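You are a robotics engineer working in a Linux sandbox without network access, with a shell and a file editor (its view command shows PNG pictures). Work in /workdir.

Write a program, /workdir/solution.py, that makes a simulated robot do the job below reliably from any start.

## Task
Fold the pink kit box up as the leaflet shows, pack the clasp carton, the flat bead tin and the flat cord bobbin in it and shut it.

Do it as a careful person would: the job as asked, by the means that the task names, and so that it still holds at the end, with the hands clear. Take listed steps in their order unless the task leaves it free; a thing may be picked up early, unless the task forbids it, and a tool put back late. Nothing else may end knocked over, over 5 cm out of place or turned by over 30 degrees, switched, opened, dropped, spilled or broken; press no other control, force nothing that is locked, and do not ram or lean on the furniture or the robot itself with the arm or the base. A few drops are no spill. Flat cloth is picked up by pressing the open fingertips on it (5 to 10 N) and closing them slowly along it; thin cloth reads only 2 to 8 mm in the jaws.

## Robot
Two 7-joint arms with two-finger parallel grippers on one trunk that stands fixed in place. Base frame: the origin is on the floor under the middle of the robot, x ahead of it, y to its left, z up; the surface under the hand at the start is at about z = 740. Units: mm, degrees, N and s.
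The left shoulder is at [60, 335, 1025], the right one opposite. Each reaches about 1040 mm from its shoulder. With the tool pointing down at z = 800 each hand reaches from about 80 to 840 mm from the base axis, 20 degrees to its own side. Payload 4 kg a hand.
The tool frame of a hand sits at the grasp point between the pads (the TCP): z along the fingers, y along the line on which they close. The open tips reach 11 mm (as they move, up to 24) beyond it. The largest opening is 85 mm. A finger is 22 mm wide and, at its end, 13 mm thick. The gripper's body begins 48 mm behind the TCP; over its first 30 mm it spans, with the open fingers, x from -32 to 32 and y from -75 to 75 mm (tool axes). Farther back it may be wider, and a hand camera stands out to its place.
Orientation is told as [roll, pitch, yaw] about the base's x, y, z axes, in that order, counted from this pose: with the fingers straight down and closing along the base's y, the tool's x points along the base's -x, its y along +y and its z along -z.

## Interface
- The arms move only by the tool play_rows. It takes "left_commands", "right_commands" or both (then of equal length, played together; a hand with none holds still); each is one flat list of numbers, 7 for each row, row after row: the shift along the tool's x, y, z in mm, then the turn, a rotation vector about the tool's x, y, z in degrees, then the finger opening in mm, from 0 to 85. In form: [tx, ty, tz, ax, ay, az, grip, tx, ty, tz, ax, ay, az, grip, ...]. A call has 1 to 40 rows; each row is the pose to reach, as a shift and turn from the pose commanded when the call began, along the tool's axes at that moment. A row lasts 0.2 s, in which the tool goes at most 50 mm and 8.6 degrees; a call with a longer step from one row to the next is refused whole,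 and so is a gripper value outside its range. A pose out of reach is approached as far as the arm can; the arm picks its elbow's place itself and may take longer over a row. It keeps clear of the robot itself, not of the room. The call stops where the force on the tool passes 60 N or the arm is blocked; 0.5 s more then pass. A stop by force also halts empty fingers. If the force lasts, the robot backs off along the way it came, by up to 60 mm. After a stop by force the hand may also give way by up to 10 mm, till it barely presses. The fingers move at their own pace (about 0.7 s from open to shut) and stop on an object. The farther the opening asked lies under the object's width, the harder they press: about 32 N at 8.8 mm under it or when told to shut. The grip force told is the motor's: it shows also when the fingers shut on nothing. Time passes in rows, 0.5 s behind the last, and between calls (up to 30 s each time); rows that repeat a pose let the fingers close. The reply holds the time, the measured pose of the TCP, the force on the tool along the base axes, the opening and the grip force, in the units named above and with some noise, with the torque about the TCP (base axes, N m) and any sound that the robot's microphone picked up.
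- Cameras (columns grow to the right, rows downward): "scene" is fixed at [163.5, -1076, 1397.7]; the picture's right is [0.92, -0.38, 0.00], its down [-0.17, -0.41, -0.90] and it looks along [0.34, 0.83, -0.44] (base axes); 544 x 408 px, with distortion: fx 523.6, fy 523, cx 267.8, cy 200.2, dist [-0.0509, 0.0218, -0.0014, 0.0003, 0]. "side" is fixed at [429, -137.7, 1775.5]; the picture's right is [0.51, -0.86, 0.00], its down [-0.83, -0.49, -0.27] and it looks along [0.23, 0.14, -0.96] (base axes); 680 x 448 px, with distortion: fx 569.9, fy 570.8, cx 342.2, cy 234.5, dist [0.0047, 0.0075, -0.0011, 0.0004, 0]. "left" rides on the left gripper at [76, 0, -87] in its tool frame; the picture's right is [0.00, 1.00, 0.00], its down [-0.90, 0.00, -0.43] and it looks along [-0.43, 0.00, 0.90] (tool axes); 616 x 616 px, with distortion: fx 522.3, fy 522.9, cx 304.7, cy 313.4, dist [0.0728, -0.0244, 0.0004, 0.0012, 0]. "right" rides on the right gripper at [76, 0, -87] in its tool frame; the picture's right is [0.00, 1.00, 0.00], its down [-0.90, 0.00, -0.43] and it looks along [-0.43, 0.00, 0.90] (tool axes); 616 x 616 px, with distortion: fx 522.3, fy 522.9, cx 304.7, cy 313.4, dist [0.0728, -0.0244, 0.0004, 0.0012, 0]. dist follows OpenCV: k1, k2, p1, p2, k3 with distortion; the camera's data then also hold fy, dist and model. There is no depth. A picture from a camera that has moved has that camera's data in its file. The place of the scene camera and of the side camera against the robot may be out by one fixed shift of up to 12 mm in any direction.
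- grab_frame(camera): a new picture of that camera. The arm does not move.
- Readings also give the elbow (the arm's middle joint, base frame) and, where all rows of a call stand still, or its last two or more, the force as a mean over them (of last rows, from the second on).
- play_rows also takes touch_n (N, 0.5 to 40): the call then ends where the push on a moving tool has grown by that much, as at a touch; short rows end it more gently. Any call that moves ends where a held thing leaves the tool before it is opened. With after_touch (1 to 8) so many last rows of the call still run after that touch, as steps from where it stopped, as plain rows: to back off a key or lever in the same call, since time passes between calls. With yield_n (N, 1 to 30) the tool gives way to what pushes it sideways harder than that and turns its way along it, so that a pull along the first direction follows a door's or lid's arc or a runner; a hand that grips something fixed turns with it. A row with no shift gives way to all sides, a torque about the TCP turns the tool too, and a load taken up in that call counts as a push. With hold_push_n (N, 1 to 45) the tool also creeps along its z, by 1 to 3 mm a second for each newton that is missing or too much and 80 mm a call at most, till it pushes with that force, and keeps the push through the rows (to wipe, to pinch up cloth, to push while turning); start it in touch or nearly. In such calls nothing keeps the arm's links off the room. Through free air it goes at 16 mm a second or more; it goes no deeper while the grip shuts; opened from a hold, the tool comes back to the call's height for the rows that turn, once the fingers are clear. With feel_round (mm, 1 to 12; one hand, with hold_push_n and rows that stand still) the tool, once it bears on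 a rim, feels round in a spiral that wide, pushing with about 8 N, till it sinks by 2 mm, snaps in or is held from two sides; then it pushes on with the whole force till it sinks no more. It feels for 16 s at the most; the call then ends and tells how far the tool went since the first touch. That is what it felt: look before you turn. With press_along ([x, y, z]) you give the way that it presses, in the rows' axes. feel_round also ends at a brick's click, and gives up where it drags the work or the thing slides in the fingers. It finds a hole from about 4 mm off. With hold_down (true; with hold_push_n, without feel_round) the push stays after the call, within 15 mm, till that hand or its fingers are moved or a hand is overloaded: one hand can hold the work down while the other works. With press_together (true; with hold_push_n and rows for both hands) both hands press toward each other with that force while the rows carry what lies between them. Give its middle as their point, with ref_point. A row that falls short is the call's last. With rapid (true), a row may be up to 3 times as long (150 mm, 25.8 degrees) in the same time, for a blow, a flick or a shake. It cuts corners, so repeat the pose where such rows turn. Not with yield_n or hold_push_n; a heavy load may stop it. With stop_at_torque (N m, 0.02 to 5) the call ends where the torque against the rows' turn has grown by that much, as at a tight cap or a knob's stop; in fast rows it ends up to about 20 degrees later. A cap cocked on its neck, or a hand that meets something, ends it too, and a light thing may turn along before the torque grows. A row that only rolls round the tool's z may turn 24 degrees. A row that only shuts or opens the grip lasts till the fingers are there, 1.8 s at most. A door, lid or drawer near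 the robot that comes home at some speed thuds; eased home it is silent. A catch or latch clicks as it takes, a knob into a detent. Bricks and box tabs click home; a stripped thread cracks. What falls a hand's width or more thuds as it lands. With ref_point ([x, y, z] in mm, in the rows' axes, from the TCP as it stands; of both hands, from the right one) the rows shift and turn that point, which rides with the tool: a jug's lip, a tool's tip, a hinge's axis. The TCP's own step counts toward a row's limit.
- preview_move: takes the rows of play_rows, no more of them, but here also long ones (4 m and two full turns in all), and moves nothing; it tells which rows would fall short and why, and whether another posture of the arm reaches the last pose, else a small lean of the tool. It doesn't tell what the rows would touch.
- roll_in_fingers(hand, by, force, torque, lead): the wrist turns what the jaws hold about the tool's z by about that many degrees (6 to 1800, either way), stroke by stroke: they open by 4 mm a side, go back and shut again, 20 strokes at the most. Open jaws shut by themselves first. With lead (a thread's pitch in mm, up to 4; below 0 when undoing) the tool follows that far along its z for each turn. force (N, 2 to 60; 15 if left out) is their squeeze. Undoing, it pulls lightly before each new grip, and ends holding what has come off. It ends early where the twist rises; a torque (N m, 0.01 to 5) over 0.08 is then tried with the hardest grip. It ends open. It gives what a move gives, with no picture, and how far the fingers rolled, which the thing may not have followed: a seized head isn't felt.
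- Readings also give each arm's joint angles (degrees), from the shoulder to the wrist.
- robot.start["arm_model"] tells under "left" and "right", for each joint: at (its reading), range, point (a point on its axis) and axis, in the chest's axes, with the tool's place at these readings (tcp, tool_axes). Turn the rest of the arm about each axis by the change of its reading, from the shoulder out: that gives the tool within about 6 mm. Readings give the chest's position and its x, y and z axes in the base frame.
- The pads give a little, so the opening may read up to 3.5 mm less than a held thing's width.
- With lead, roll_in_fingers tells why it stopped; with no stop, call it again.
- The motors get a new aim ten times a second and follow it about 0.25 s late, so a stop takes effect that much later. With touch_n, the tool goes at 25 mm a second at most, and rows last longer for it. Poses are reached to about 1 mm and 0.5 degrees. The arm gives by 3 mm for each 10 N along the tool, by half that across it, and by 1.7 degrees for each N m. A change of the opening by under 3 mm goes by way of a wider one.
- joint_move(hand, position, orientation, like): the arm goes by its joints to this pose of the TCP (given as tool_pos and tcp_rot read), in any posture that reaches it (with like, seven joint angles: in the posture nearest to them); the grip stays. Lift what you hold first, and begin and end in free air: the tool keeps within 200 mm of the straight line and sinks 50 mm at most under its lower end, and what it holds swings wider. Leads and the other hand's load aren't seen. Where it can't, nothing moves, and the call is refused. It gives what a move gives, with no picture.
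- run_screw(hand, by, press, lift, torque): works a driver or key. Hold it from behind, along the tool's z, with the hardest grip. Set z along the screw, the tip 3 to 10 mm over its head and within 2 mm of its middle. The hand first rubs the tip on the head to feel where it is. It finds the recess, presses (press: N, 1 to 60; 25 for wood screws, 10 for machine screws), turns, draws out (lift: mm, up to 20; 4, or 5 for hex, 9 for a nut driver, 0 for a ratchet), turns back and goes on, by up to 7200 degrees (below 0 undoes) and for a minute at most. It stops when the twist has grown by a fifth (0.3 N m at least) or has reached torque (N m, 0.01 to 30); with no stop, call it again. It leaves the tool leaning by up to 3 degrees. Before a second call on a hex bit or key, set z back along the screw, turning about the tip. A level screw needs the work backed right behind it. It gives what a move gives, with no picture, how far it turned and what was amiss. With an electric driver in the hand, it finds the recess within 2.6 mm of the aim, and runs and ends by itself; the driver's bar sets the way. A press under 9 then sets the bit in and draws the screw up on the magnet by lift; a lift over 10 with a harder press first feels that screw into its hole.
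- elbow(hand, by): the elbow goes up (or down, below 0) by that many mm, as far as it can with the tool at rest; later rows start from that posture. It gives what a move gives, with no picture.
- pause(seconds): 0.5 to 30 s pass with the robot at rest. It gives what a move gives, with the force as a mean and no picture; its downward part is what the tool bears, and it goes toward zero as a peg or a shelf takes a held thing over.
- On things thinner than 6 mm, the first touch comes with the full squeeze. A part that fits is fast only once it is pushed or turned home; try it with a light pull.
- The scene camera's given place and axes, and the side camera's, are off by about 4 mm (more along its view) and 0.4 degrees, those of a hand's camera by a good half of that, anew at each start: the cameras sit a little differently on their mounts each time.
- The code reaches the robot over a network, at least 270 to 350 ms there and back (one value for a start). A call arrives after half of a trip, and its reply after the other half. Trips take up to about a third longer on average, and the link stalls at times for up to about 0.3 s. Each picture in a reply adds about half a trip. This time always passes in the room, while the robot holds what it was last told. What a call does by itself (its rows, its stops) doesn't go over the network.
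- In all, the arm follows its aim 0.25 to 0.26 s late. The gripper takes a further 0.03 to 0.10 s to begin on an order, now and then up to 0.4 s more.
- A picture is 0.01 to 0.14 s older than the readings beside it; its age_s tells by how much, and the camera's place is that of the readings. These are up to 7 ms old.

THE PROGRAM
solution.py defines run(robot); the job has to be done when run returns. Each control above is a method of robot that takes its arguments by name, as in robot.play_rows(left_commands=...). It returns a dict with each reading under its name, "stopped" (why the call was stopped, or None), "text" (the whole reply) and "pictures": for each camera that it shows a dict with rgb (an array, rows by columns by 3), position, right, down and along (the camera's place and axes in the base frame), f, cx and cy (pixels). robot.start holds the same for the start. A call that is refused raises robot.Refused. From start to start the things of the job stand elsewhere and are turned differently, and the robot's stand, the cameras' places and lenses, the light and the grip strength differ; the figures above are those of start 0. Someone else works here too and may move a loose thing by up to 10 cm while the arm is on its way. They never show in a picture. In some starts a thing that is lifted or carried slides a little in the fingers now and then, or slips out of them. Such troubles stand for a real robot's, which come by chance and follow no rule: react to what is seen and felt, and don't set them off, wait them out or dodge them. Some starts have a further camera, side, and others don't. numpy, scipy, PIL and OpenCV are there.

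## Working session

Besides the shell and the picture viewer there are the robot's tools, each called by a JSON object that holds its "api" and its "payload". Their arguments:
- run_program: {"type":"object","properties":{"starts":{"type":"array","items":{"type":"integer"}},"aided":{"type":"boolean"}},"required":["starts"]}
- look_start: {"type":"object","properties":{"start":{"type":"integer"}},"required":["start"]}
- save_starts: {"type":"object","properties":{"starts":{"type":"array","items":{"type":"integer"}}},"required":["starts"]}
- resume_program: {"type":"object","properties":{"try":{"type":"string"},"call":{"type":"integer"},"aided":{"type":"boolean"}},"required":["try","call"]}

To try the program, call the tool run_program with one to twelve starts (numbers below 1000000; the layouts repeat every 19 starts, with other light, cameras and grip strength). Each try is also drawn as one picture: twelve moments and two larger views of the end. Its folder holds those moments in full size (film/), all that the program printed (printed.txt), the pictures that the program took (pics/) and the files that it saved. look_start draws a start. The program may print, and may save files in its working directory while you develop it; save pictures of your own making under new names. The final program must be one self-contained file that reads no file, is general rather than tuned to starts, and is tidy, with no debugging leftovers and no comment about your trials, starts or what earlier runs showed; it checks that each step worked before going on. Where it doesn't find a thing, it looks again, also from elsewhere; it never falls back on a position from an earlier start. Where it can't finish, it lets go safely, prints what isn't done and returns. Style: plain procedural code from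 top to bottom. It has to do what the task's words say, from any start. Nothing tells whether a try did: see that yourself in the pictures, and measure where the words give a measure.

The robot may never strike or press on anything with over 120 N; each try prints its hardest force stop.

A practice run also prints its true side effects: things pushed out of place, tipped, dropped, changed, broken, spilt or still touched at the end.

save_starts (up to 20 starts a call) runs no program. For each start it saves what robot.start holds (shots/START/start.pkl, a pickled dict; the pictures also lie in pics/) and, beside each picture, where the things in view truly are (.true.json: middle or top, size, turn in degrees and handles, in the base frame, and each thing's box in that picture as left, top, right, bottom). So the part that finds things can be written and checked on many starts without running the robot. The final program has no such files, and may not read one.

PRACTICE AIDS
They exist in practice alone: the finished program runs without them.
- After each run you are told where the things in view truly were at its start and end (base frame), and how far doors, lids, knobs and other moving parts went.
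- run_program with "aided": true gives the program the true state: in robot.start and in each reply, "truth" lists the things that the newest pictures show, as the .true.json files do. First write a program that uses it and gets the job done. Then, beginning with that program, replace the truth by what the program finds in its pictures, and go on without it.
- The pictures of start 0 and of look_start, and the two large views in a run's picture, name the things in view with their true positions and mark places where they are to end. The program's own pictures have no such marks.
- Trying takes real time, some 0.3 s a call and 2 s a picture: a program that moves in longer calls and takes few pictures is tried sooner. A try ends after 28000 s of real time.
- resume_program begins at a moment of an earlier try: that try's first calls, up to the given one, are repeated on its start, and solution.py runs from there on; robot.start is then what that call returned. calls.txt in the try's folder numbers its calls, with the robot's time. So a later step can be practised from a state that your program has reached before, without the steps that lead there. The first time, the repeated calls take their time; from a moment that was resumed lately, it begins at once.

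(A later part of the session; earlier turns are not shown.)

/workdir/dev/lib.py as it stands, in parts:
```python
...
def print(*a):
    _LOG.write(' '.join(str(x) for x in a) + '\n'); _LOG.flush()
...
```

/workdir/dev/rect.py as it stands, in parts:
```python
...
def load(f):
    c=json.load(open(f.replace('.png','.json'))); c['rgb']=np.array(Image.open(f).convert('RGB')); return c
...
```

```bash
cd /workdir; cat dev/lib.py; echo ------; cat dev/e3.py; ls dev runs
```

```text
import numpy as np, cv2, time, json
from scipy.spatial.transform import Rotation as Rot
from PIL import Image
np.set_printoptions(precision=1, suppress=True, linewidth=200)
_LOG = open('log.txt', 'w')
def print(*a):
    _LOG.write(' '.join(str(x) for x in a) + '\n'); _LOG.flush()
R0 = np.diag([-1.0, 1.0, -1.0])
S = {}
HANDS = ('left', 'right')
sin = lambda a: np.sin(np.radians(a))
cos = lambda a: np.cos(np.radians(a))
def rpy(r): return Rot.from_euler('xyz', r, degrees=True).as_matrix() @ R0
def turn(v): return Rot.from_rotvec(np.asarray(v, float), degrees=True).as_matrix()
def tiplen(g): return float(np.interp(g, [0, 15, 30, 45, 60, 72, 85], [23.9, 24.2, 23.7, 22.1, 19.4, 16.2, 11.1]))
def axes(lu, lv, cam): return turn([-lv, lu, 0]) @ turn([0, 0, cam + 180]) @ R0
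def to_base(q):
    R = S['B'] @ axes(*q[3:6]); return S['O'] + S['B'] @ np.asarray(q[:3], float) - R[:, 2] * tiplen(q[6]), R
def from_base(p, R, g, near):
    Rb = S['B'].T @ R; up = -Rb[:, 2]; s = np.hypot(up[0], up[1])
    lean = up[:2] / max(s, 1e-9) * np.degrees(np.arctan2(s, up[2]))
    x = turn([lean[1], -lean[0], 0]) @ Rb[:, 0]; cam = np.degrees(np.arctan2(x[1], x[0]))
    cam = near + (cam - near + 180) % 360 - 180
    return np.r_[S['B'].T @ (p + R[:, 2] * tiplen(g) - S['O']), lean, cam, g]
def inv(p): return S['B'].T @ (np.asarray(p, float) - S['O'])
def note(r):
    if 'time' in r: S['last'] = r
    if r.get('truth'):
        for x in r['truth']: S['truth'][x['name']] = x
        S['now'] = r['truth']
    return r
def meas(h):
    r = S['last']; return np.array(r[h + '_tool_pos'], float), rpy(r[h + '_tcp_rot'])
def setbox(c=None, yaw=None):
    if c is None:
        b = S['truth']['pink kit box']; c = b['centre']; yaw = b['yaw']
    S['B'] = turn([0, 0, yaw]); S['O'] = np.array([c[0], c[1], 740.0])
    for h in HANDS:
        S['q', h] = from_base(*S['cmd', h], S['q', h][6], S['q', h][5])
def begin(robot, q=None):
    S['robot'] = robot; S['truth'] = {}
    note(robot.start)
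    for h in HANDS:
        S['cmd', h] = meas(h)
        j7 = robot.start[h + '_joint angles'][6]
        S['q', h] = np.array([0, 0, 0, 0, 0, (45 - j7) if h == 'left' else (135 + j7), np.clip(robot.start[h + '_grip_width'], 0, 85)], float)
def Q(u, v, w, lu, lv, cam, g=0, n=1): return [u, v, w, lu, lv, cam, g, n]
def mir(q): return [-q[0], q[1], q[2], -q[3], q[4], 180 - q[5]] + list(q[6:])
def expand(h, pts, v, w):
    q = S['q', h]; out = []
    for t in pts:
        if np.isscalar(t): out += [q] * t; continue
        q2 = np.array([a if b is None else b for a, b in zip(q, t[:7])], float)
        n = max(1, t[7] if len(t) > 7 else 1)
        while True:
            seg = [q + (q2 - q) * i / n for i in range(n + 1)]; ps = [to_base(x) for x in seg]
            if all(np.linalg.norm(a[0] - b[0]) <= v and Rot.from_matrix(a[1].T @ b[1]).magnitude() <= np.radians(w) for a, b in zip(ps, ps[1:])): break
            n += 1
        out += seg[1:]; q = q2
    return out
def move(left=None, right=None, v=45, w=8.4, **kw):
    rows = {h: expand(h, pts, v, w) for h, pts in (('left', left), ('right', right)) if pts is not None}
    n = max(len(x) for x in rows.values())
    for h in rows: rows[h] += [rows[h][-1]] * (n - len(rows[h]))
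    for a in range(0, n, 40):
        args = {}
        for h in rows:
            p0, Rc = S['cmd', h]; flat = []
            for q in rows[h][a:a + 40]:
                p, R = to_base(q)
                flat += list(Rc.T @ (p - p0)) + list(Rot.from_matrix(Rc.T @ R).as_rotvec(degrees=True)) + [q[6]]
            args[h + '_commands'] = [round(float(x), 3) for x in flat]
        r = note(S['robot'].play_rows(**args, **kw))
        for h in rows:
            q = S['q', h] = rows[h][a:a + 40][-1]; S['cmd', h] = to_base(q)
            if r['stopped'] or 'out of reach' in r['text']:
                S['cmd', h] = meas(h); S['q', h] = from_base(*meas(h), q[6], q[5])
        for l in r['text'].split('\n'):
            if any(k in l for k in ('reach', 'leant', 'sound', 'heard', 'click', 'clear', 'stopped')) and 'as much as was asked' not in l: print('    !!', l[:170])
        if r['stopped'] or 'out of reach' in r['text']: break
    return r
def grab(c): return note(S['robot'].grab_frame(camera=c))['pictures'][c]
def pause(s): return note(S['robot'].pause(seconds=s))
def at(h): return from_base(*meas(h), S['last'][h + '_grip_width'], S['q', h][5])
def force(h): return S['B'].T @ np.array(S['last'][h + '_ft_force'])
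def ang(n): return S['truth']['pink kit box ' + n]['now']
def angles():
    ab = lambda n: ''.join(w[0] for w in n[13:].split()) if n[13:] != 'lid' else 'lid'
    s = ' '.join(f"{ab(x['name'])}={x['now']:.0f}" for x in sorted(S.get('now', []), key=lambda x: x['name']) if 'now' in x and abs(x['now']) > 0.6)
    b = S['truth'].get('pink kit box')
    return s + (f" box {inv(b['centre']).round().astype(int)} {b['yaw']:.0f} t{b['tilt']}" if b else '')
def st(tag='', hands=HANDS):
    r = S['last']
    print(tag, f"t{r['time']:.0f}", *[f"| {h[0]} {at(h)[:3]} F{force(h).round().astype(int)}" + (f" g{r[h+'_grip_width']}" if r[h+'_grip_width']>0.5 else '') for h in hands], '|', angles())
def joints(): print('   J', *[f"{h[0]} {np.array(S['last'][h+'_joint angles']).round().astype(int)} el {np.array(S['last'][h+'_elbow']).round().astype(int)}" for h in HANDS])
------
def run(robot):
    begin(robot); setbox()
    grab('side')
    move(right=[Q(330,-40,120,0,0,180)])
    for lu,cam,g,h in ((65,180,0,30),(80,180,0,50),(45,90,0,40),(60,90,0,60),(75,90,0,80)):
        move(right=[Q(330,-40,h+40,lu,0,cam,g),Q(330,-40,h,lu,0,cam,g),2])
        move(right=[Q(330,-40,0,lu,0,cam,g)],v=2,touch_n=3); print('shape',lu,cam,g,at('right'),force('right'),S['last']['right_moment'])
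        move(right=[Q(330,-40,h+40,lu,0,cam,g)])
    U=103
    move(left=[Q(60,-5,100,-20,0,-90),Q(60,-5,15,-20,0,-90),Q(60,-5,-10,-20,0,-90,n=4)],right=[Q(200,150,120,0,0,180),Q(U,230,40,0,0,180)]); st('above'); joints()
    grab('side')
    push=7; L=218-54
    c=lambda a,r,n=2: Q(U,54+8+r*cos(a),r*sin(a)-0.8,0,0,180,n=n)
    move(right=[Q(U,232,6,0,0,180),c(0,L+4),c(0,L-push,3),2]); st()
    for a0 in (0,15,30,45,60,75):
        move(right=[c(a,L-push) for a in (a0+5,a0+10,a0+15)]); st(f'{a0+15}')
        if ang('back wall')<2: return
    grab('scene')
    move(right=[c(a,L-push,1) for a in (80,70,60,50)]+[c(50,L+25)]); st('off')
dev:
e1.py
e2.py
e3.py
kin.py
lib.py
mont.py
rect.py

runs:
002_start0
003_start13
004_start13
005_start13
006_start13
007_start13
008_start13
009_start13
010_start13
011_start13
012_start13
013_start13
014_start13
```

View /workdir/start0/pics/000_side.png

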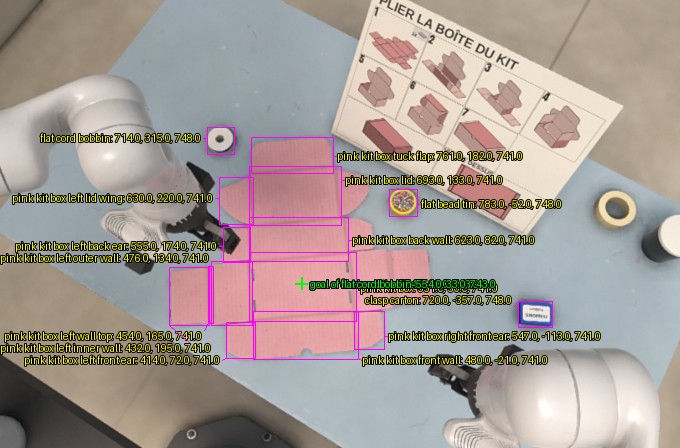

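View /workdir/start0/pics/000_scene.png

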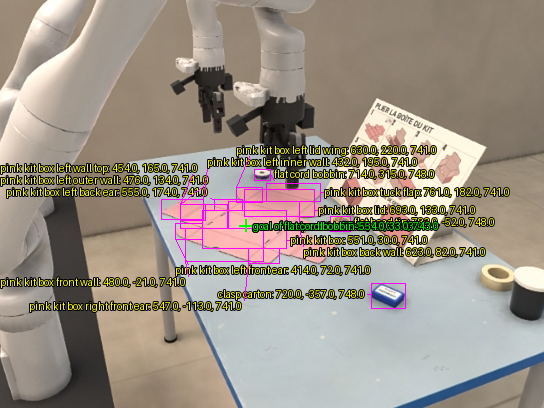

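```bash
cd /workdir; cat sum.py; python3 sum.py; cat dev/rect.py dev/mont.py dev/kin.py; ls pics | head -50; python3 -c "
import json
for x in json.load(open('shots/13/pics/000_side.true.json')) if isinstance(json.load(open('shots/13/pics/000_side.true.json')),list) else json.load(open('shots/13/pics/000_side.true.json')).items(): print(x)" | cut -c1-400
```

```text
import json,glob,pickle
for s in range(19):
    T={}
    for f in glob.glob(f'shots/{s}/pics/*.true.json'):
        for t in json.load(open(f))['things']: T[t['name']]=t
    st=pickle.load(open(f'shots/{s}/start.pkl','rb'))
    print(s,list(st['pictures']),st['left_tool_pos'],st['right_tool_pos'],st['chest position'],st['chest axes'][0])
    for n,t in T.items():
        if 'size' in t: print('    ',n,t.get('centre',t.get('top')),t['size'],t['yaw'])
    print('    ',[n.replace('pink kit box ','') for n in T if 'size' not in T[n]])
0 ['scene', 'right', 'left', 'side'] [517.8, 164.9, 982.8] [512.9, -278.8, 1021.8] [0.1, 0.1, 1024.8] [1.0, 0.0, 0.0]
     pink kit box [551.0, 30.0, 741.0] [186.0, 108.0, 3.0] -54.0
     clasp carton [720.0, -357.0, 748.0] [56.0, 38.0, 16.0] 116.0
     pink kit box inside [554.0, 33.0, 743.0] [142.0, 81.0] -54.0
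     flat bead tin [783.0, -52.0, 748.0] [50.0, 50.0, 16.0] 27.0
     flat cord bobbin [714.0, 315.0, 748.0] [50.0, 50.0, 16.0] 113.0
     ['left back ear', 'left outer wall', 'left wall top', 'left inner wall', 'left lid wing', 'back wall', 'left front ear', 'lid', 'front wall', 'right front ear', 'tuck flap']
1 ['scene', 'right', 'left', 'side'] [514.9, 173.3, 987.6] [450.6, -304.0, 1069.7] [-0.0, -0.1, 1024.8] [1.0, -0.0002, 0.0]
     pink kit box [501.0, -43.0, 741.0] [186.0, 108.0, 3.0] -77.0
     clasp carton [748.0, -319.0, 748.0] [56.0, 38.0, 16.0] -55.0
     pink kit box inside [505.0, -42.0, 743.0] [142.0, 81.0] -77.0
     flat bead tin [666.0, -213.0, 748.0] [50.0, 50.0, 16.0] -24.0
     flat cord bobbin [580.0, 248.0, 748.0] [50.0, 50.0, 16.0] -78.0
     ['left inner wall', 'left wall top', 'left back ear', 'left outer wall', 'left lid wing', 'left front ear', 'back wall', 'lid', 'right inner wall', 'right front ear', 'right wall top']
2 ['scene', 'right', 'left', 'side'] [526.2, 136.1, 1016.9] [482.6, -249.8, 1009.5] [-0.0, -0.1, 1024.9] [1.0, 0.0, 0.0]
     pink kit box [406.0, 30.0, 741.0] [186.0, 108.0, 3.0] -127.0
     clasp carton [641.0, -303.0, 748.0] [56.0, 38.0, 16.0] -119.0
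     pink kit box inside [409.0, 28.0, 743.0] [142.0, 81.0] -127.0
     flat bead tin [475.0, -295.0, 748.0] [50.0, 50.0, 16.0] 73.0
     flat cord bobbin [518.0, 296.0, 748.0] [50.0, 50.0, 16.0] -6.0
     ['left wall top', 'left outer wall', 'left inner wall', 'right lid wing', 'left back ear', 'left front ear', 'right back ear', 'left lid wing', 'tuck flap', 'back wall', 'lid']
3 ['scene', 'right', 'left', 'side'] [449.5, 96.8, 1043.1] [522.8, -400.0, 1043.3] [0.0, -0.0, 1024.7] [1.0, -0.0002, 0.0]
     pink kit box [418.0, -125.0, 741.0] [186.0, 108.0, 3.0] -80.0
     clasp carton [596.0, -345.0, 748.0] [56.0, 38.0, 16.0] 156.0
     pink kit box inside [422.0, -125.0, 743.0] [142.0, 81.0] -80.0
     flat bead tin [709.0, -220.0, 748.0] [50.0, 50.0, 16.0] -113.0
     flat cord bobbin [576.0, 147.0, 748.0] [50.0, 50.0, 16.0] 82.0
     ['left inner wall', 'left wall top', 'left back ear', 'right inner wall', 'left outer wall', 'right wall top', 'left lid wing', 'right outer wall', 'right back ear', 'left front ear', 'back wall']
4 ['scene', 'right', 'left', 'side'] [504.3, 202.6, 1039.0] [483.5, -247.9, 1023.7] [-0.0, -0.1, 1024.7] [1.0, 0.0, 0.0]
     pink kit box [451.0, 54.0, 741.0] [186.0, 108.0, 3.0] -82.0
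     clasp carton [778.0, -283.0, 748.0] [56.0, 38.0, 16.0] 3.0
     pink kit box inside [455.0, 54.0, 743.0] [142.0, 81.0] -82.0
     flat bead tin [603.0, -129.0, 748.0] [50.0, 50.0, 16.0] 0.0
     flat cord bobbin [658.0, 294.0, 748.0] [50.0, 50.0, 16.0] 162.0
     ['left back ear', 'right inner wall', 'left outer wall', 'left wall top', 'left inner wall', 'right wall top', 'left lid wing', 'back wall', 'right outer wall', 'left front ear', 'lid']
5 ['scene', 'right', 'left', 'side'] [552.0, 298.1, 983.9] [496.7, -220.9, 1065.7] [0.1, -0.1, 1024.6] [1.0, -0.0002, 0.0]
     pink kit box [481.0, 94.0, 741.0] [186.0, 108.0, 3.0] -92.0
     clasp carton [715.0, -235.0, 748.0] [56.0, 38.0, 16.0] 102.0
     pink kit box inside [485.0, 93.0, 743.0] [142.0, 81.0] -92.0
     flat bead tin [611.0, -175.0, 748.0] [50.0, 50.0, 16.0] 90.0
     flat cord bobbin [755.0, 236.0, 748.0] [50.0, 50.0, 16.0] -169.0
     ['left inner wall', 'left wall top', 'left back ear', 'left outer wall', 'left lid wing', 'left front ear', 'back wall', 'lid', 'right inner wall', 'front wall', 'right wall top']
6 ['scene', 'right', 'left', 'side'] [453.2, 78.2, 1079.9] [518.6, -352.8, 1016.3] [0.1, -0.1, 1024.8] [1.0, -0.0002, 0.0]
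     pink kit box [466.0, -117.0, 741.0] [186.0, 108.0, 3.0] -72.0
     clasp carton [642.0, -368.0, 748.0] [56.0, 38.0, 16.0] -39.0
     pink kit box inside [470.0, -115.0, 743.0] [142.0, 81.0] -72.0
     flat bead tin [664.0, -226.0, 748.0] [50.0, 50.0, 16.0] -46.0
     flat cord bobbin [674.0, 368.0, 748.0] [50.0, 50.0, 16.0] 26.0
     ['right inner wall', 'right wall top', 'right outer wall', 'right front ear', 'right back ear', 'left inner wall', 'left wall top', 'left outer wall', 'left back ear', 'right lid wing', 'left lid wing']
7 ['scene', 'right', 'left', 'side'] [450.0, 94.5, 1046.2] [475.4, -263.3, 1034.0] [0.1, -0.0, 1024.8] [1.0, -0.0002, 0.0]
     pink kit box [588.0, 13.0, 741.0] [186.0, 108.0, 3.0] -121.0
     clasp carton [737.0, -338.0, 748.0] [56.0, 38.0, 16.0] 85.0
     pink kit box inside [592.0, 11.0, 743.0] [142.0, 81.0] -121.0
     flat bead tin [610.0, -256.0, 748.0] [50.0, 50.0, 16.0] -35.0
     flat cord bobbin [802.0, 137.0, 748.0] [50.0, 50.0, 16.0] -24.0
     ['right inner wall', 'front wall', 'right wall top', 'right front ear', 'left front ear', 'right outer wall', 'right back ear', 'left outer wall', 'right lid wing', 'left wall top', 'back wall']
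8 ['scene', 'right', 'left', 'side'] [501.0, 210.1, 994.1] [518.4, -255.7, 1010.5] [-0.0, -0.2, 1024.8] [1.0, 0.0, 0.0]
     pink kit box [535.0, -21.0, 741.0] [186.0, 108.0, 3.0] -72.0
     clasp carton [824.0, -261.0, 748.0] [56.0, 38.0, 16.0] -53.0
     pink kit box inside [539.0, -20.0, 743.0] [142.0, 81.0] -72.0
     flat bead tin [572.0, -312.0, 748.0] [50.0, 50.0, 16.0] 43.0
     flat cord bobbin [659.0, 308.0, 748.0] [50.0, 50.0, 16.0] -132.0
     ['left inner wall', 'left wall top', 'left outer wall', 'left back ear', 'right inner wall', 'right wall top', 'right front ear', 'right outer wall', 'left front ear', 'left lid wing', 'right back ear']
9 ['scene', 'right', 'left', 'side'] [437.4, 141.8, 1058.9] [420.7, -185.4, 1077.4] [0.0, 0.0, 1024.7] [1.0, -0.0002, 0.0]
     pink kit box [585.0, 52.0, 741.0] [186.0, 108.0, 3.0] -110.0
     clasp carton [801.0, -266.0, 748.0] [56.0, 38.0, 16.0] 17.0
     pink kit box inside [589.0, 50.0, 743.0] [142.0, 81.0] -110.0
     flat bead tin [632.0, -271.0, 748.0] [50.0, 50.0, 16.0] -167.0
     flat cord bobbin [802.0, 279.0, 748.0] [50.0, 50.0, 16.0] -94.0
     ['front wall', 'left front ear', 'right inner wall', 'right front ear', 'right wall top', 'left outer wall', 'right outer wall', 'left wall top', 'left inner wall', 'right back ear', 'back wall']
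10 ['scene', 'right', 'left', 'side'] [518.7, 162.1, 1039.2] [415.2, -197.5, 1074.6] [-0.1, -0.2, 1024.5] [1.0, -0.0002, 0.0]
     pink kit box [467.0, -32.0, 741.0] [186.0, 108.0, 3.0] -80.0
     clasp carton [636.0, -222.0, 748.0] [56.0, 38.0, 16.0] 5.0
     pink kit box inside [471.0, -32.0, 743.0] [142.0, 81.0] -80.0
     flat bead tin [599.0, -291.0, 748.0] [50.0, 50.0, 16.0] 12.0
     flat cord bobbin [584.0, 289.0, 748.0] [50.0, 50.0, 16.0] -66.0
     ['left back ear', 'left wall top', 'left inner wall', 'left outer wall', 'left lid wing', 'right front ear', 'right wall top', 'right outer wall', 'right inner wall', 'back wall', 'left front ear']
11 ['scene', 'right', 'left', 'side'] [512.3, 181.4, 973.0] [507.8, -283.2, 980.5] [-0.1, 0.1, 1024.9] [1.0, 0.0, 0.0]
     pink kit box [526.0, -34.0, 741.0] [186.0, 108.0, 3.0] -85.0
     clasp carton [757.0, -361.0, 748.0] [56.0, 38.0, 16.0] -117.0
     pink kit box inside [530.0, -34.0, 743.0] [142.0, 81.0] -85.0
     flat bead tin [673.0, -277.0, 748.0] [50.0, 50.0, 16.0] -118.0
     flat cord bobbin [698.0, 255.0, 748.0] [50.0, 50.0, 16.0] -175.0
     ['left inner wall', 'left wall top', 'right inner wall', 'left outer wall', 'right wall top', 'left back ear', 'left front ear', 'right outer wall', 'right front ear', 'right back ear', 'left lid wing']
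12 ['scene', 'right', 'left', 'side'] [451.4, 87.0, 1039.4] [446.9, -440.1, 1034.7] [0.0, -0.2, 1024.8] [1.0, 0.0, 0.0]
     pink kit box [454.0, -139.0, 741.0] [186.0, 108.0, 3.0] -91.0
     clasp carton [753.0, -335.0, 748.0] [56.0, 38.0, 16.0] 72.0
     pink kit box inside [458.0, -139.0, 743.0] [142.0, 81.0] -91.0
     flat bead tin [609.0, -382.0, 748.0] [50.0, 50.0, 16.0] -41.0
     flat cord bobbin [644.0, 102.0, 748.0] [50.0, 50.0, 16.0] -70.0
     ['left inner wall', 'left wall top', 'right inner wall', 'left outer wall', 'right wall top', 'left front ear', 'left back ear', 'right outer wall', 'right front ear', 'right back ear', 'left lid wing']
13 ['scene', 'right', 'left', 'side'] [511.7, 182.6, 985.7] [474.2, -266.1, 1064.7] [-0.1, -0.0, 1024.8] [1.0, -0.0002, 0.0]
     pink kit box [500.0, 36.0, 741.0] [186.0, 108.0, 3.0] -86.0
     clasp carton [644.0, -313.0, 748.0] [56.0, 38.0, 16.0] -121.0
     pink kit box inside [504.0, 36.0, 743.0] [142.0, 81.0] -86.0
     flat bead tin [766.0, -217.0, 748.0] [50.0, 50.0, 16.0] -59.0
     flat cord bobbin [590.0, 268.0, 748.0] [50.0, 50.0, 16.0] -104.0
     ['left outer wall', 'left wall top', 'left inner wall', 'left back ear', 'left front ear', 'left lid wing', 'back wall', 'front wall', 'lid', 'right inner wall', 'right wall top']
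14 ['scene', 'right', 'left', 'side'] [481.5, 384.2, 1014.5] [459.0, -587.9, 1068.1] [0.1, 0.0, 1024.8] [1.0, 0.0, 0.0]
     pink kit box [469.0, 133.0, 741.0] [186.0, 108.0, 3.0] -99.0
     clasp carton [546.0, -122.0, 748.0] [56.0, 38.0, 16.0] -19.0
     pink kit box inside [473.0, 133.0, 743.0] [142.0, 81.0] -99.0
     flat bead tin [685.0, -89.0, 748.0] [50.0, 50.0, 16.0] -177.0
     flat cord bobbin [691.0, 421.0, 748.0] [50.0, 50.0, 16.0] -62.0
     ['left inner wall', 'left wall top', 'left outer wall', 'left front ear', 'left back ear', 'left lid wing', 'front wall', 'back wall', 'lid']
15 ['scene', 'right', 'left', 'side'] [483.9, 247.0, 985.6] [417.1, -193.8, 1074.6] [-0.1, -0.2, 1024.8] [1.0, -0.0002, 0.0]
     pink kit box [546.0, -5.0, 741.0] [186.0, 108.0, 3.0] 55.0
     clasp carton [707.0, -230.0, 748.0] [56.0, 38.0, 16.0] 85.0
     pink kit box inside [543.0, -3.0, 743.0] [142.0, 81.0] 55.0
     flat bead tin [702.0, -77.0, 748.0] [50.0, 50.0, 16.0] -75.0
     flat cord bobbin [671.0, 327.0, 748.0] [50.0, 50.0, 16.0] 160.0
     ['right lid wing', 'right back ear', 'lid', 'tuck flap', 'right wall top', 'right inner wall', 'right outer wall', 'back wall', 'left inner wall', 'left wall top', 'left outer wall']
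16 ['scene', 'right', 'left', 'side'] [513.7, 177.0, 1037.5] [418.9, -189.4, 1078.7] [-0.1, 0.0, 1024.6] [1.0, 0.0, 0.0]
     pink kit box [500.0, -37.0, 741.0] [186.0, 108.0, 3.0] -99.0
     clasp carton [594.0, -298.0, 748.0] [56.0, 38.0, 16.0] 12.0
     pink kit box inside [504.0, -38.0, 743.0] [142.0, 81.0] -99.0
     flat bead tin [768.0, -211.0, 748.0] [50.0, 50.0, 16.0] 147.0
     flat cord bobbin [697.0, 232.0, 748.0] [50.0, 50.0, 16.0] -42.0
     ['left inner wall', 'left wall top', 'left outer wall', 'left front ear', 'left back ear', 'right wall top', 'right front ear', 'right outer wall', 'right inner wall', 'left lid wing', 'right back ear']
17 ['scene', 'right', 'left', 'side'] [424.0, 178.3, 1064.5] [482.2, -250.8, 999.0] [0.1, -0.1, 1024.9] [1.0, 0.0, 0.0]
     pink kit box [427.0, 39.0, 741.0] [186.0, 108.0, 3.0] -53.0
     clasp carton [690.0, -198.0, 748.0] [56.0, 38.0, 16.0] -89.0
     pink kit box inside [431.0, 41.0, 743.0] [142.0, 81.0] -53.0
     flat bead tin [506.0, -265.0, 748.0] [50.0, 50.0, 16.0] -148.0
     flat cord bobbin [565.0, 328.0, 748.0] [50.0, 50.0, 16.0] -174.0
     ['right inner wall', 'right front ear', 'right wall top', 'right outer wall', 'left back ear', 'left outer wall', 'left lid wing', 'left wall top', 'back wall', 'left inner wall', 'lid']
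18 ['scene', 'right', 'left', 'side'] [510.2, 186.4, 1015.9] [446.7, -309.7, 1072.0] [0.1, -0.0, 1024.7] [1.0, -0.0002, 0.0]
     pink kit box [464.0, -50.0, 741.0] [186.0, 108.0, 3.0] -88.0
     clasp carton [706.0, -337.0, 748.0] [56.0, 38.0, 16.0] 125.0
     pink kit box inside [468.0, -49.0, 743.0] [142.0, 81.0] -88.0
     flat bead tin [619.0, -238.0, 748.0] [50.0, 50.0, 16.0] -6.0
     flat cord bobbin [652.0, 243.0, 748.0] [50.0, 50.0, 16.0] 74.0
     ['left inner wall', 'left wall top', 'left outer wall', 'left back ear', 'left lid wing', 'left front ear', 'right inner wall', 'right wall top', 'right outer wall', 'back wall', 'right front ear']
import numpy as np, cv2, json
from PIL import Image
def load(f):
    c=json.load(open(f.replace('.png','.json'))); c['rgb']=np.array(Image.open(f).convert('RGB')); return c
def project(c,X):
    d=np.asarray(X,float)-np.array(c['position']); z=d@np.array(c['along']); x=d@np.array(c['right'])/z; y=d@np.array(c['down'])/z
    k1,k2,p1,p2,k3=c['dist']; r=x*x+y*y; k=1+r*(k1+r*(k2+r*k3))
    return np.stack([c['f']*(x*k+2*p1*x*y+p2*(r+2*x*x))+c['cx'],c['fy']*(y*k+p1*(r+2*y*y)+2*p2*x*y)+c['cy']],-1)
def rect(c,ctr,yaw,ur,vr,s,z=743):
    u,v=np.meshgrid(np.arange(ur[0],ur[1],1/s),np.arange(vr[1],vr[0],-1/s)); a=np.radians(yaw)
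    X=np.stack([ctr[0]+u*np.cos(a)-v*np.sin(a),ctr[1]+u*np.sin(a)+v*np.cos(a),0*u+z],-1)
    m=project(c,X).astype(np.float32); return cv2.remap(c['rgb'],m[...,0],m[...,1],cv2.INTER_CUBIC)
import sys,glob
from PIL import Image, ImageDraw
def mont(files,out,cols=3,size=None):
    ims=[Image.open(f).convert('RGB') for f in files]
    w=size or max(i.width for i in ims)
    ims=[i.resize((w,int(i.height*w/i.width)),Image.LANCZOS) for i in ims]
    h=max(i.height for i in ims); rows=(len(ims)+cols-1)//cols
    W=Image.new('RGB',(w*cols,h*rows))
    for k,(i,f) in enumerate(zip(ims,files)):
        ImageDraw.Draw(i).text((3,3),f.split('/')[-1],fill=(255,255,0))
        W.paste(i,(w*(k%cols),h*(k//cols)))
    W.save(out)
if __name__=='__main__':
    mont(sys.argv[3:],'/workdir/pics/m.png',int(sys.argv[1]),int(sys.argv[2]) or None)
import numpy as np, pickle
from scipy.spatial.transform import Rotation as Rot
from scipy.optimize import least_squares
ST=pickle.load(open('/workdir/shots/13/start.pkl','rb')); AM=ST['arm_model']; CH=np.array(ST['chest position'])
R0=np.diag([-1.,1,-1])
def rpy(r): return Rot.from_euler('xyz', r, degrees=True).as_matrix() @ R0
def rod(a,t):
    K=np.array([[0,-a[2],a[1]],[a[2],0,-a[0]],[-a[1],a[0],0]]); return np.eye(3)+np.sin(t)*K+(1-np.cos(t))*K@K
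def fk(h,q):
    m=AM[h]; R=np.eye(3); t=np.zeros(3); pts=[]; axs=[]
    for i in range(7):
        p=np.array(m['point'][i]); a=np.array(m['axis'][i]); a=a/np.linalg.norm(a)
        pts.append(R@p+t+CH); axs.append(R@a)
        Ri=rod(a,np.radians(q[i]-m['at'][i])); t=t+R@(p-Ri@p); R=R@Ri
    return R@np.array(m['tcp'])+t+CH, R@np.array(m['tool_axes']).T, np.array(pts), np.array(axs)
def ik(h,p,R,q0,iters=60,null=0.0):
    q=np.array(q0,float); lo,hi=np.array(AM[h]['range']).T
    for k in range(iters):
        pp,RR,pts,axs=fk(h,q)
        e=np.r_[p-pp,200*Rot.from_matrix(R@RR.T).as_rotvec()]
        if np.linalg.norm(e)<0.2: break
        J=np.vstack([np.cross(axs,pp-pts).T,200*axs.T])
        for _ in range(3):
            dq=np.degrees(J.T@np.linalg.solve(J@J.T+100*np.eye(6),e))
            bad=((q>=hi-1e-6)&(dq>0))|((q<=lo+1e-6)&(dq<0))
            if not bad.any(): break
            J[:,bad]=0
        dq*=min(1,15/np.abs(dq).max()); q=np.clip(q+dq,lo,hi)
    return q,np.linalg.norm(e),pts
if __name__=='__main__':
    np.set_printoptions(precision=0,suppress=True,linewidth=200)
    for x in (420,500,580,680):
      for tilt in (30,45,60,75):
        out=[]
        for az in range(0,360,45): # direction in which the hand's body leans
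            z=-np.array([np.sin(np.radians(tilt))*np.cos(np.radians(az)),np.sin(np.radians(tilt))*np.sin(np.radians(az)),np.cos(np.radians(tilt))])
            ax=np.cross([0,0,-1],z); R=rod(ax/np.linalg.norm(ax),np.radians(tilt))@rpy([0,0,150])
            q0=[-5,33,-42,82,22,73,0]
            q,e,pts=ik('left',np.array([x,0,790]),R,q0)
            out.append(f"{az}:{'X' if e>1 else ''}j6={q[5]:.0f},el={pts[3][2]:.0f}")
        print(x,tilt,*[o.ljust(21) for o in out])
leaf.png
m.png
scenes.png
sides.png
('time_s', 0.0)
('things', [{'name': 'pink kit box', 'centre': [500.0, 36.0, 741.0], 'size': [186.0, 108.0, 3.0], 'yaw': -86.0, 'tilt': 0, 'foot_top_z': [740.0, 743.0], 'box': [286, 219, 392, 309]}, {'name': 'clasp carton', 'centre': [644.0, -313.0, 748.0], 'size': [56.0, 38.0, 16.0], 'yaw': -121.0, 'tilt': 0, 'foot_top_z': [740.0, 756.0], 'box': [510, 283, 540, 312]}, {'name': 'pink kit box inside', 'top': [504.
```

View /workdir/pics/leaf.png

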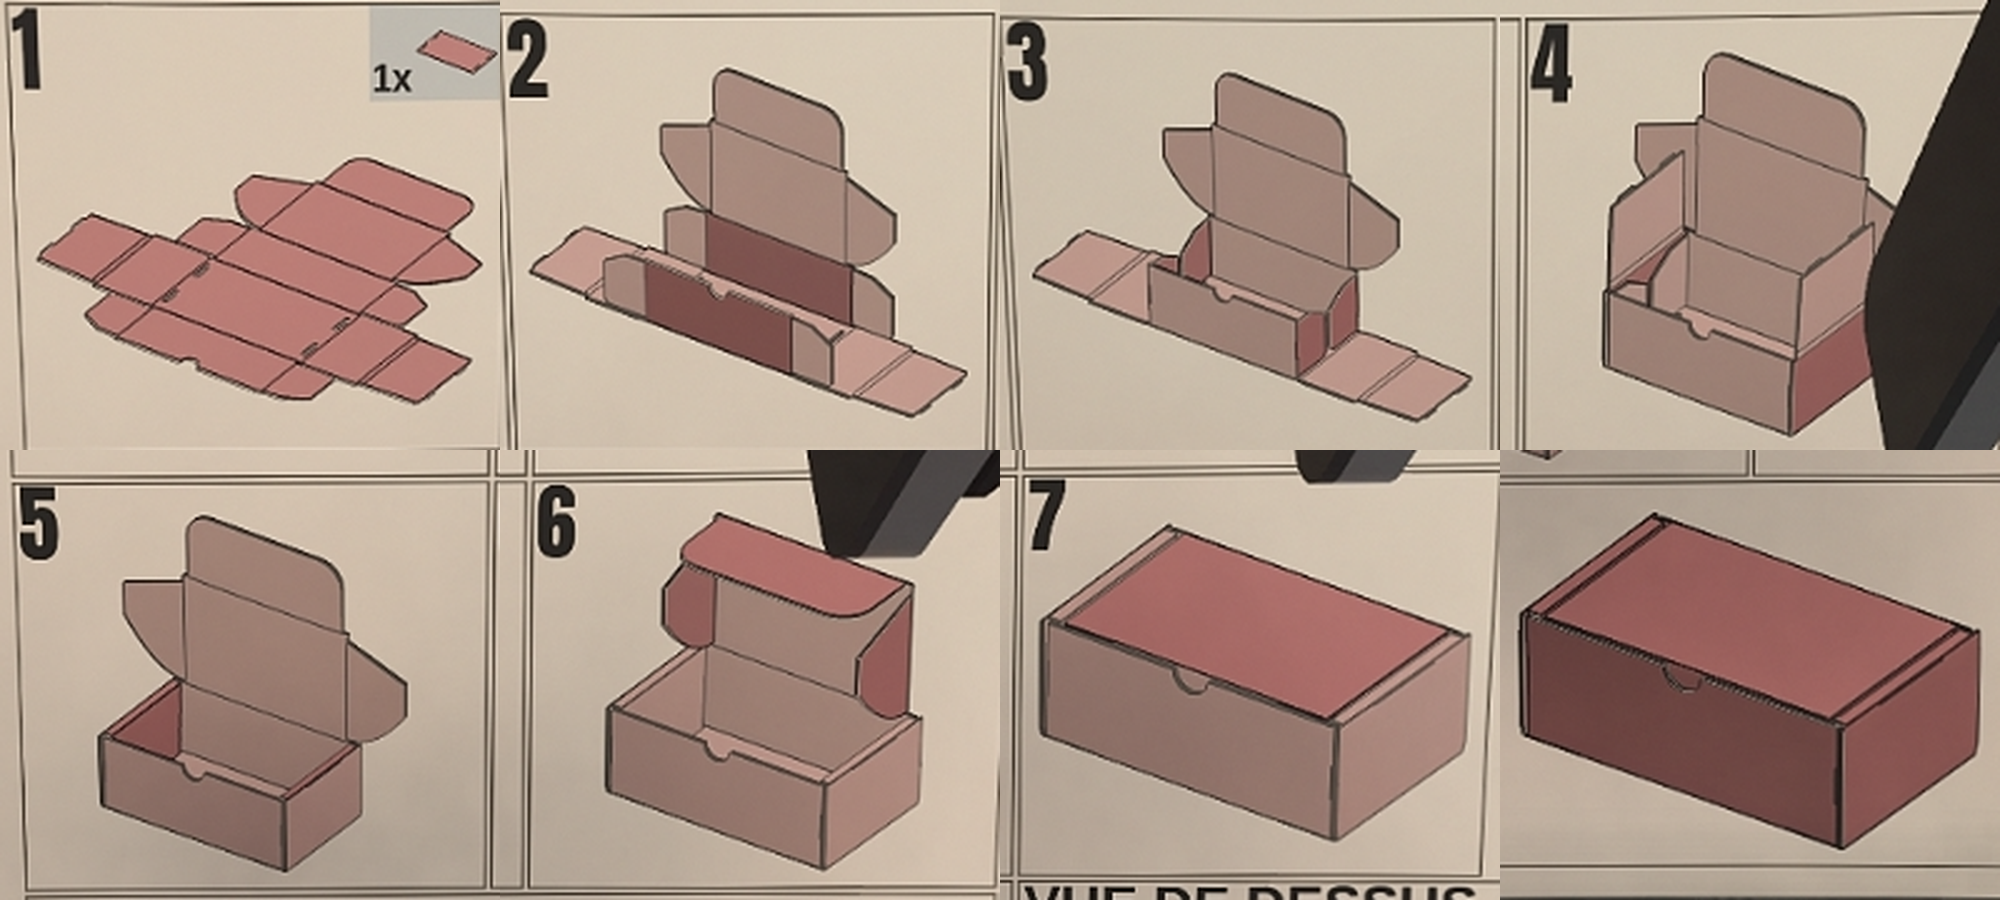

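```bash
cd /workdir; cat runs/014_start13/printed.txt | tail -60; cat runs/014_start13/calls.txt | head -30; ls runs/014_start13 runs/014_start13/film; python3 -c "
import json
for x in json.load(open('shots/13/pics/000_side.true.json'))['things']: print(x)" | cut -c1-300
```

```text
1 0.4 s grab_frame
2 3.6 s play_rows
3 6.8 s play_rows
4 10.1 s play_rows
5 11.3 s play_rows
6 13.1 s play_rows
7 16.1 s play_rows
8 17.4 s play_rows
9 21.3 s play_rows
10 26.1 s play_rows
11 27.5 s play_rows
12 29.4 s play_rows
13 35.2 s play_rows
14 36.5 s play_rows
15 38.3 s play_rows
16 45.1 s play_rows
17 46.5 s play_rows
18 52.3 s play_rows
19 52.6 s grab_frame
20 55.3 s play_rows
21 57.3 s play_rows
runs/014_start13:
calls.txt
film
film.png
log.txt
pics
printed.txt
solution.py

runs/014_start13/film:
00_0s.png
01_7s.png
02_7s.png
03_13s.png
04_21s.png
05_28s.png
06_28s.png
07_35s.png
08_45s.png
09_52s.png
10_52s.png
11_57s.png
{'name': 'pink kit box', 'centre': [500.0, 36.0, 741.0], 'size': [186.0, 108.0, 3.0], 'yaw': -86.0, 'tilt': 0, 'foot_top_z': [740.0, 743.0], 'box': [286, 219, 392, 309]}
{'name': 'clasp carton', 'centre': [644.0, -313.0, 748.0], 'size': [56.0, 38.0, 16.0], 'yaw': -121.0, 'tilt': 0, 'foot_top_z': [740.0, 756.0], 'box': [510, 283, 540, 312]}
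{'name': 'pink kit box inside', 'top': [504.0, 36.0, 743.0], 'size': [142.0, 81.0], 'yaw': -86.0}
{'name': 'flat bead tin', 'centre': [766.0, -217.0, 748.0], 'size': [50.0, 50.0, 16.0], 'yaw': -59.0, 'tilt': 0, 'foot_top_z': [740.0, 756.0], 'box': [499, 213, 525, 239]}
{'name': 'flat cord bobbin', 'centre': [590.0, 268.0, 748.0], 'size': [50.0, 50.0, 16.0], 'yaw': -104.0, 'tilt': 0, 'foot_top_z': [740.0, 756.0], 'box': [263, 164, 286, 182]}
{'name': 'pink kit box left outer wall', 'centre': [491.0, 164.0, 741.0], 'moves': 'turns', 'axis': [1.0, 0.07, 0.0], 'pivot': [493.0, 129.0, 741.0], 'now': -0.0, 'shut_open': [90.0, 0.0], 'box': [258, 203, 314, 262]}
{'name': 'pink kit box left wall top', 'centre': [489.0, 202.0, 741.0], 'moves': 'turns', 'axis': [1.0, 0.07, 0.0], 'pivot': [489.0, 198.0, 741.0], 'now': 0.0, 'shut_open': [90.0, 0.0], 'box': [256, 203, 285, 244]}
{'name': 'pink kit box left inner wall', 'centre': [486.0, 239.0, 741.0], 'handles': [[485.0, 265.0, 741.0]], 'moves': 'turns', 'axis': [1.0, 0.07, 0.0], 'pivot': [489.0, 205.0, 741.0], 'now': 0.0, 'shut_open': [90.0, 0.0], 'box': [230, 189, 283, 242]}
{'name': 'pink kit box left back ear', 'centre': [579.0, 155.0, 741.0], 'handles': [[574.0, 173.0, 741.0]], 'moves': 'turns', 'axis': [1.0, 0.07, 0.0], 'pivot': [583.0, 132.0, 741.0], 'now': 0.0, 'shut_open': [90.0, 0.0], 'box': [297, 188, 332, 219]}
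{'name': 'pink kit box left front ear', 'centre': [405.0, 144.0, 741.0], 'handles': [[408.0, 162.0, 741.0]], 'moves': 'turns', 'axis': [1.0, 0.07, 0.0], 'pivot': [405.0, 120.0, 741.0], 'now': -0.0, 'shut_open': [90.0, 0.0], 'box': [254, 253, 287, 291]}
{'name': 'pink kit box left lid wing', 'centre': [667.0, 155.0, 741.0], 'handles': [[675.0, 182.0, 741.0]], 'moves': 'turns', 'axis': [1.0, 0.07, 0.0], 'pivot': [668.0, 129.0, 741.0], 'now': 0.0, 'shut_open': [90.0, 0.0], 'box': [323, 154, 358, 194]}
{'name': 'pink kit box back wall', 'centre': [588.0, 42.0, 741.0], 'moves': 'turns', 'axis': [0.07, -1.0, 0.0], 'pivot': [553.0, 40.0, 741.0], 'now': -0.0, 'shut_open': [90.0, 0.0], 'box': [315, 193, 407, 262]}
{'name': 'pink kit box front wall', 'centre': [412.0, 30.0, 741.0], 'moves': 'turns', 'axis': [-0.07, 1.0, 0.0], 'pivot': [446.0, 33.0, 741.0], 'now': 0.0, 'shut_open': [90.0, 0.0], 'box': [269, 263, 364, 338]}
{'name': 'pink kit box lid', 'centre': [675.0, 48.0, 741.0], 'moves': 'turns', 'axis': [0.07, -1.0, 0.0], 'pivot': [622.0, 44.0, 741.0], 'now': -0.0, 'shut_open': [90.0, 0.0], 'box': [336, 157, 428, 232]}
{'name': 'pink kit box right inner wall', 'centre': [513.0, -167.0, 741.0], 'handles': [[515.0, -193.0, 741.0]], 'moves': 'turns', 'axis': [-1.0, -0.07, 0.0], 'pivot': [511.0, -133.0, 741.0], 'now': 0.0, 'shut_open': [90.0, 0.0], 'box': [400, 283, 453, 343]}
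{'name': 'pink kit box right wall top', 'centre': [510.0, -129.0, 741.0], 'moves': 'turns', 'axis': [-1.0, -0.07, 0.0], 'pivot': [510.0, -126.0, 741.0], 'now': 0.0, 'shut_open': [90.0, 0.0], 'box': [397, 281, 424, 327]}
```

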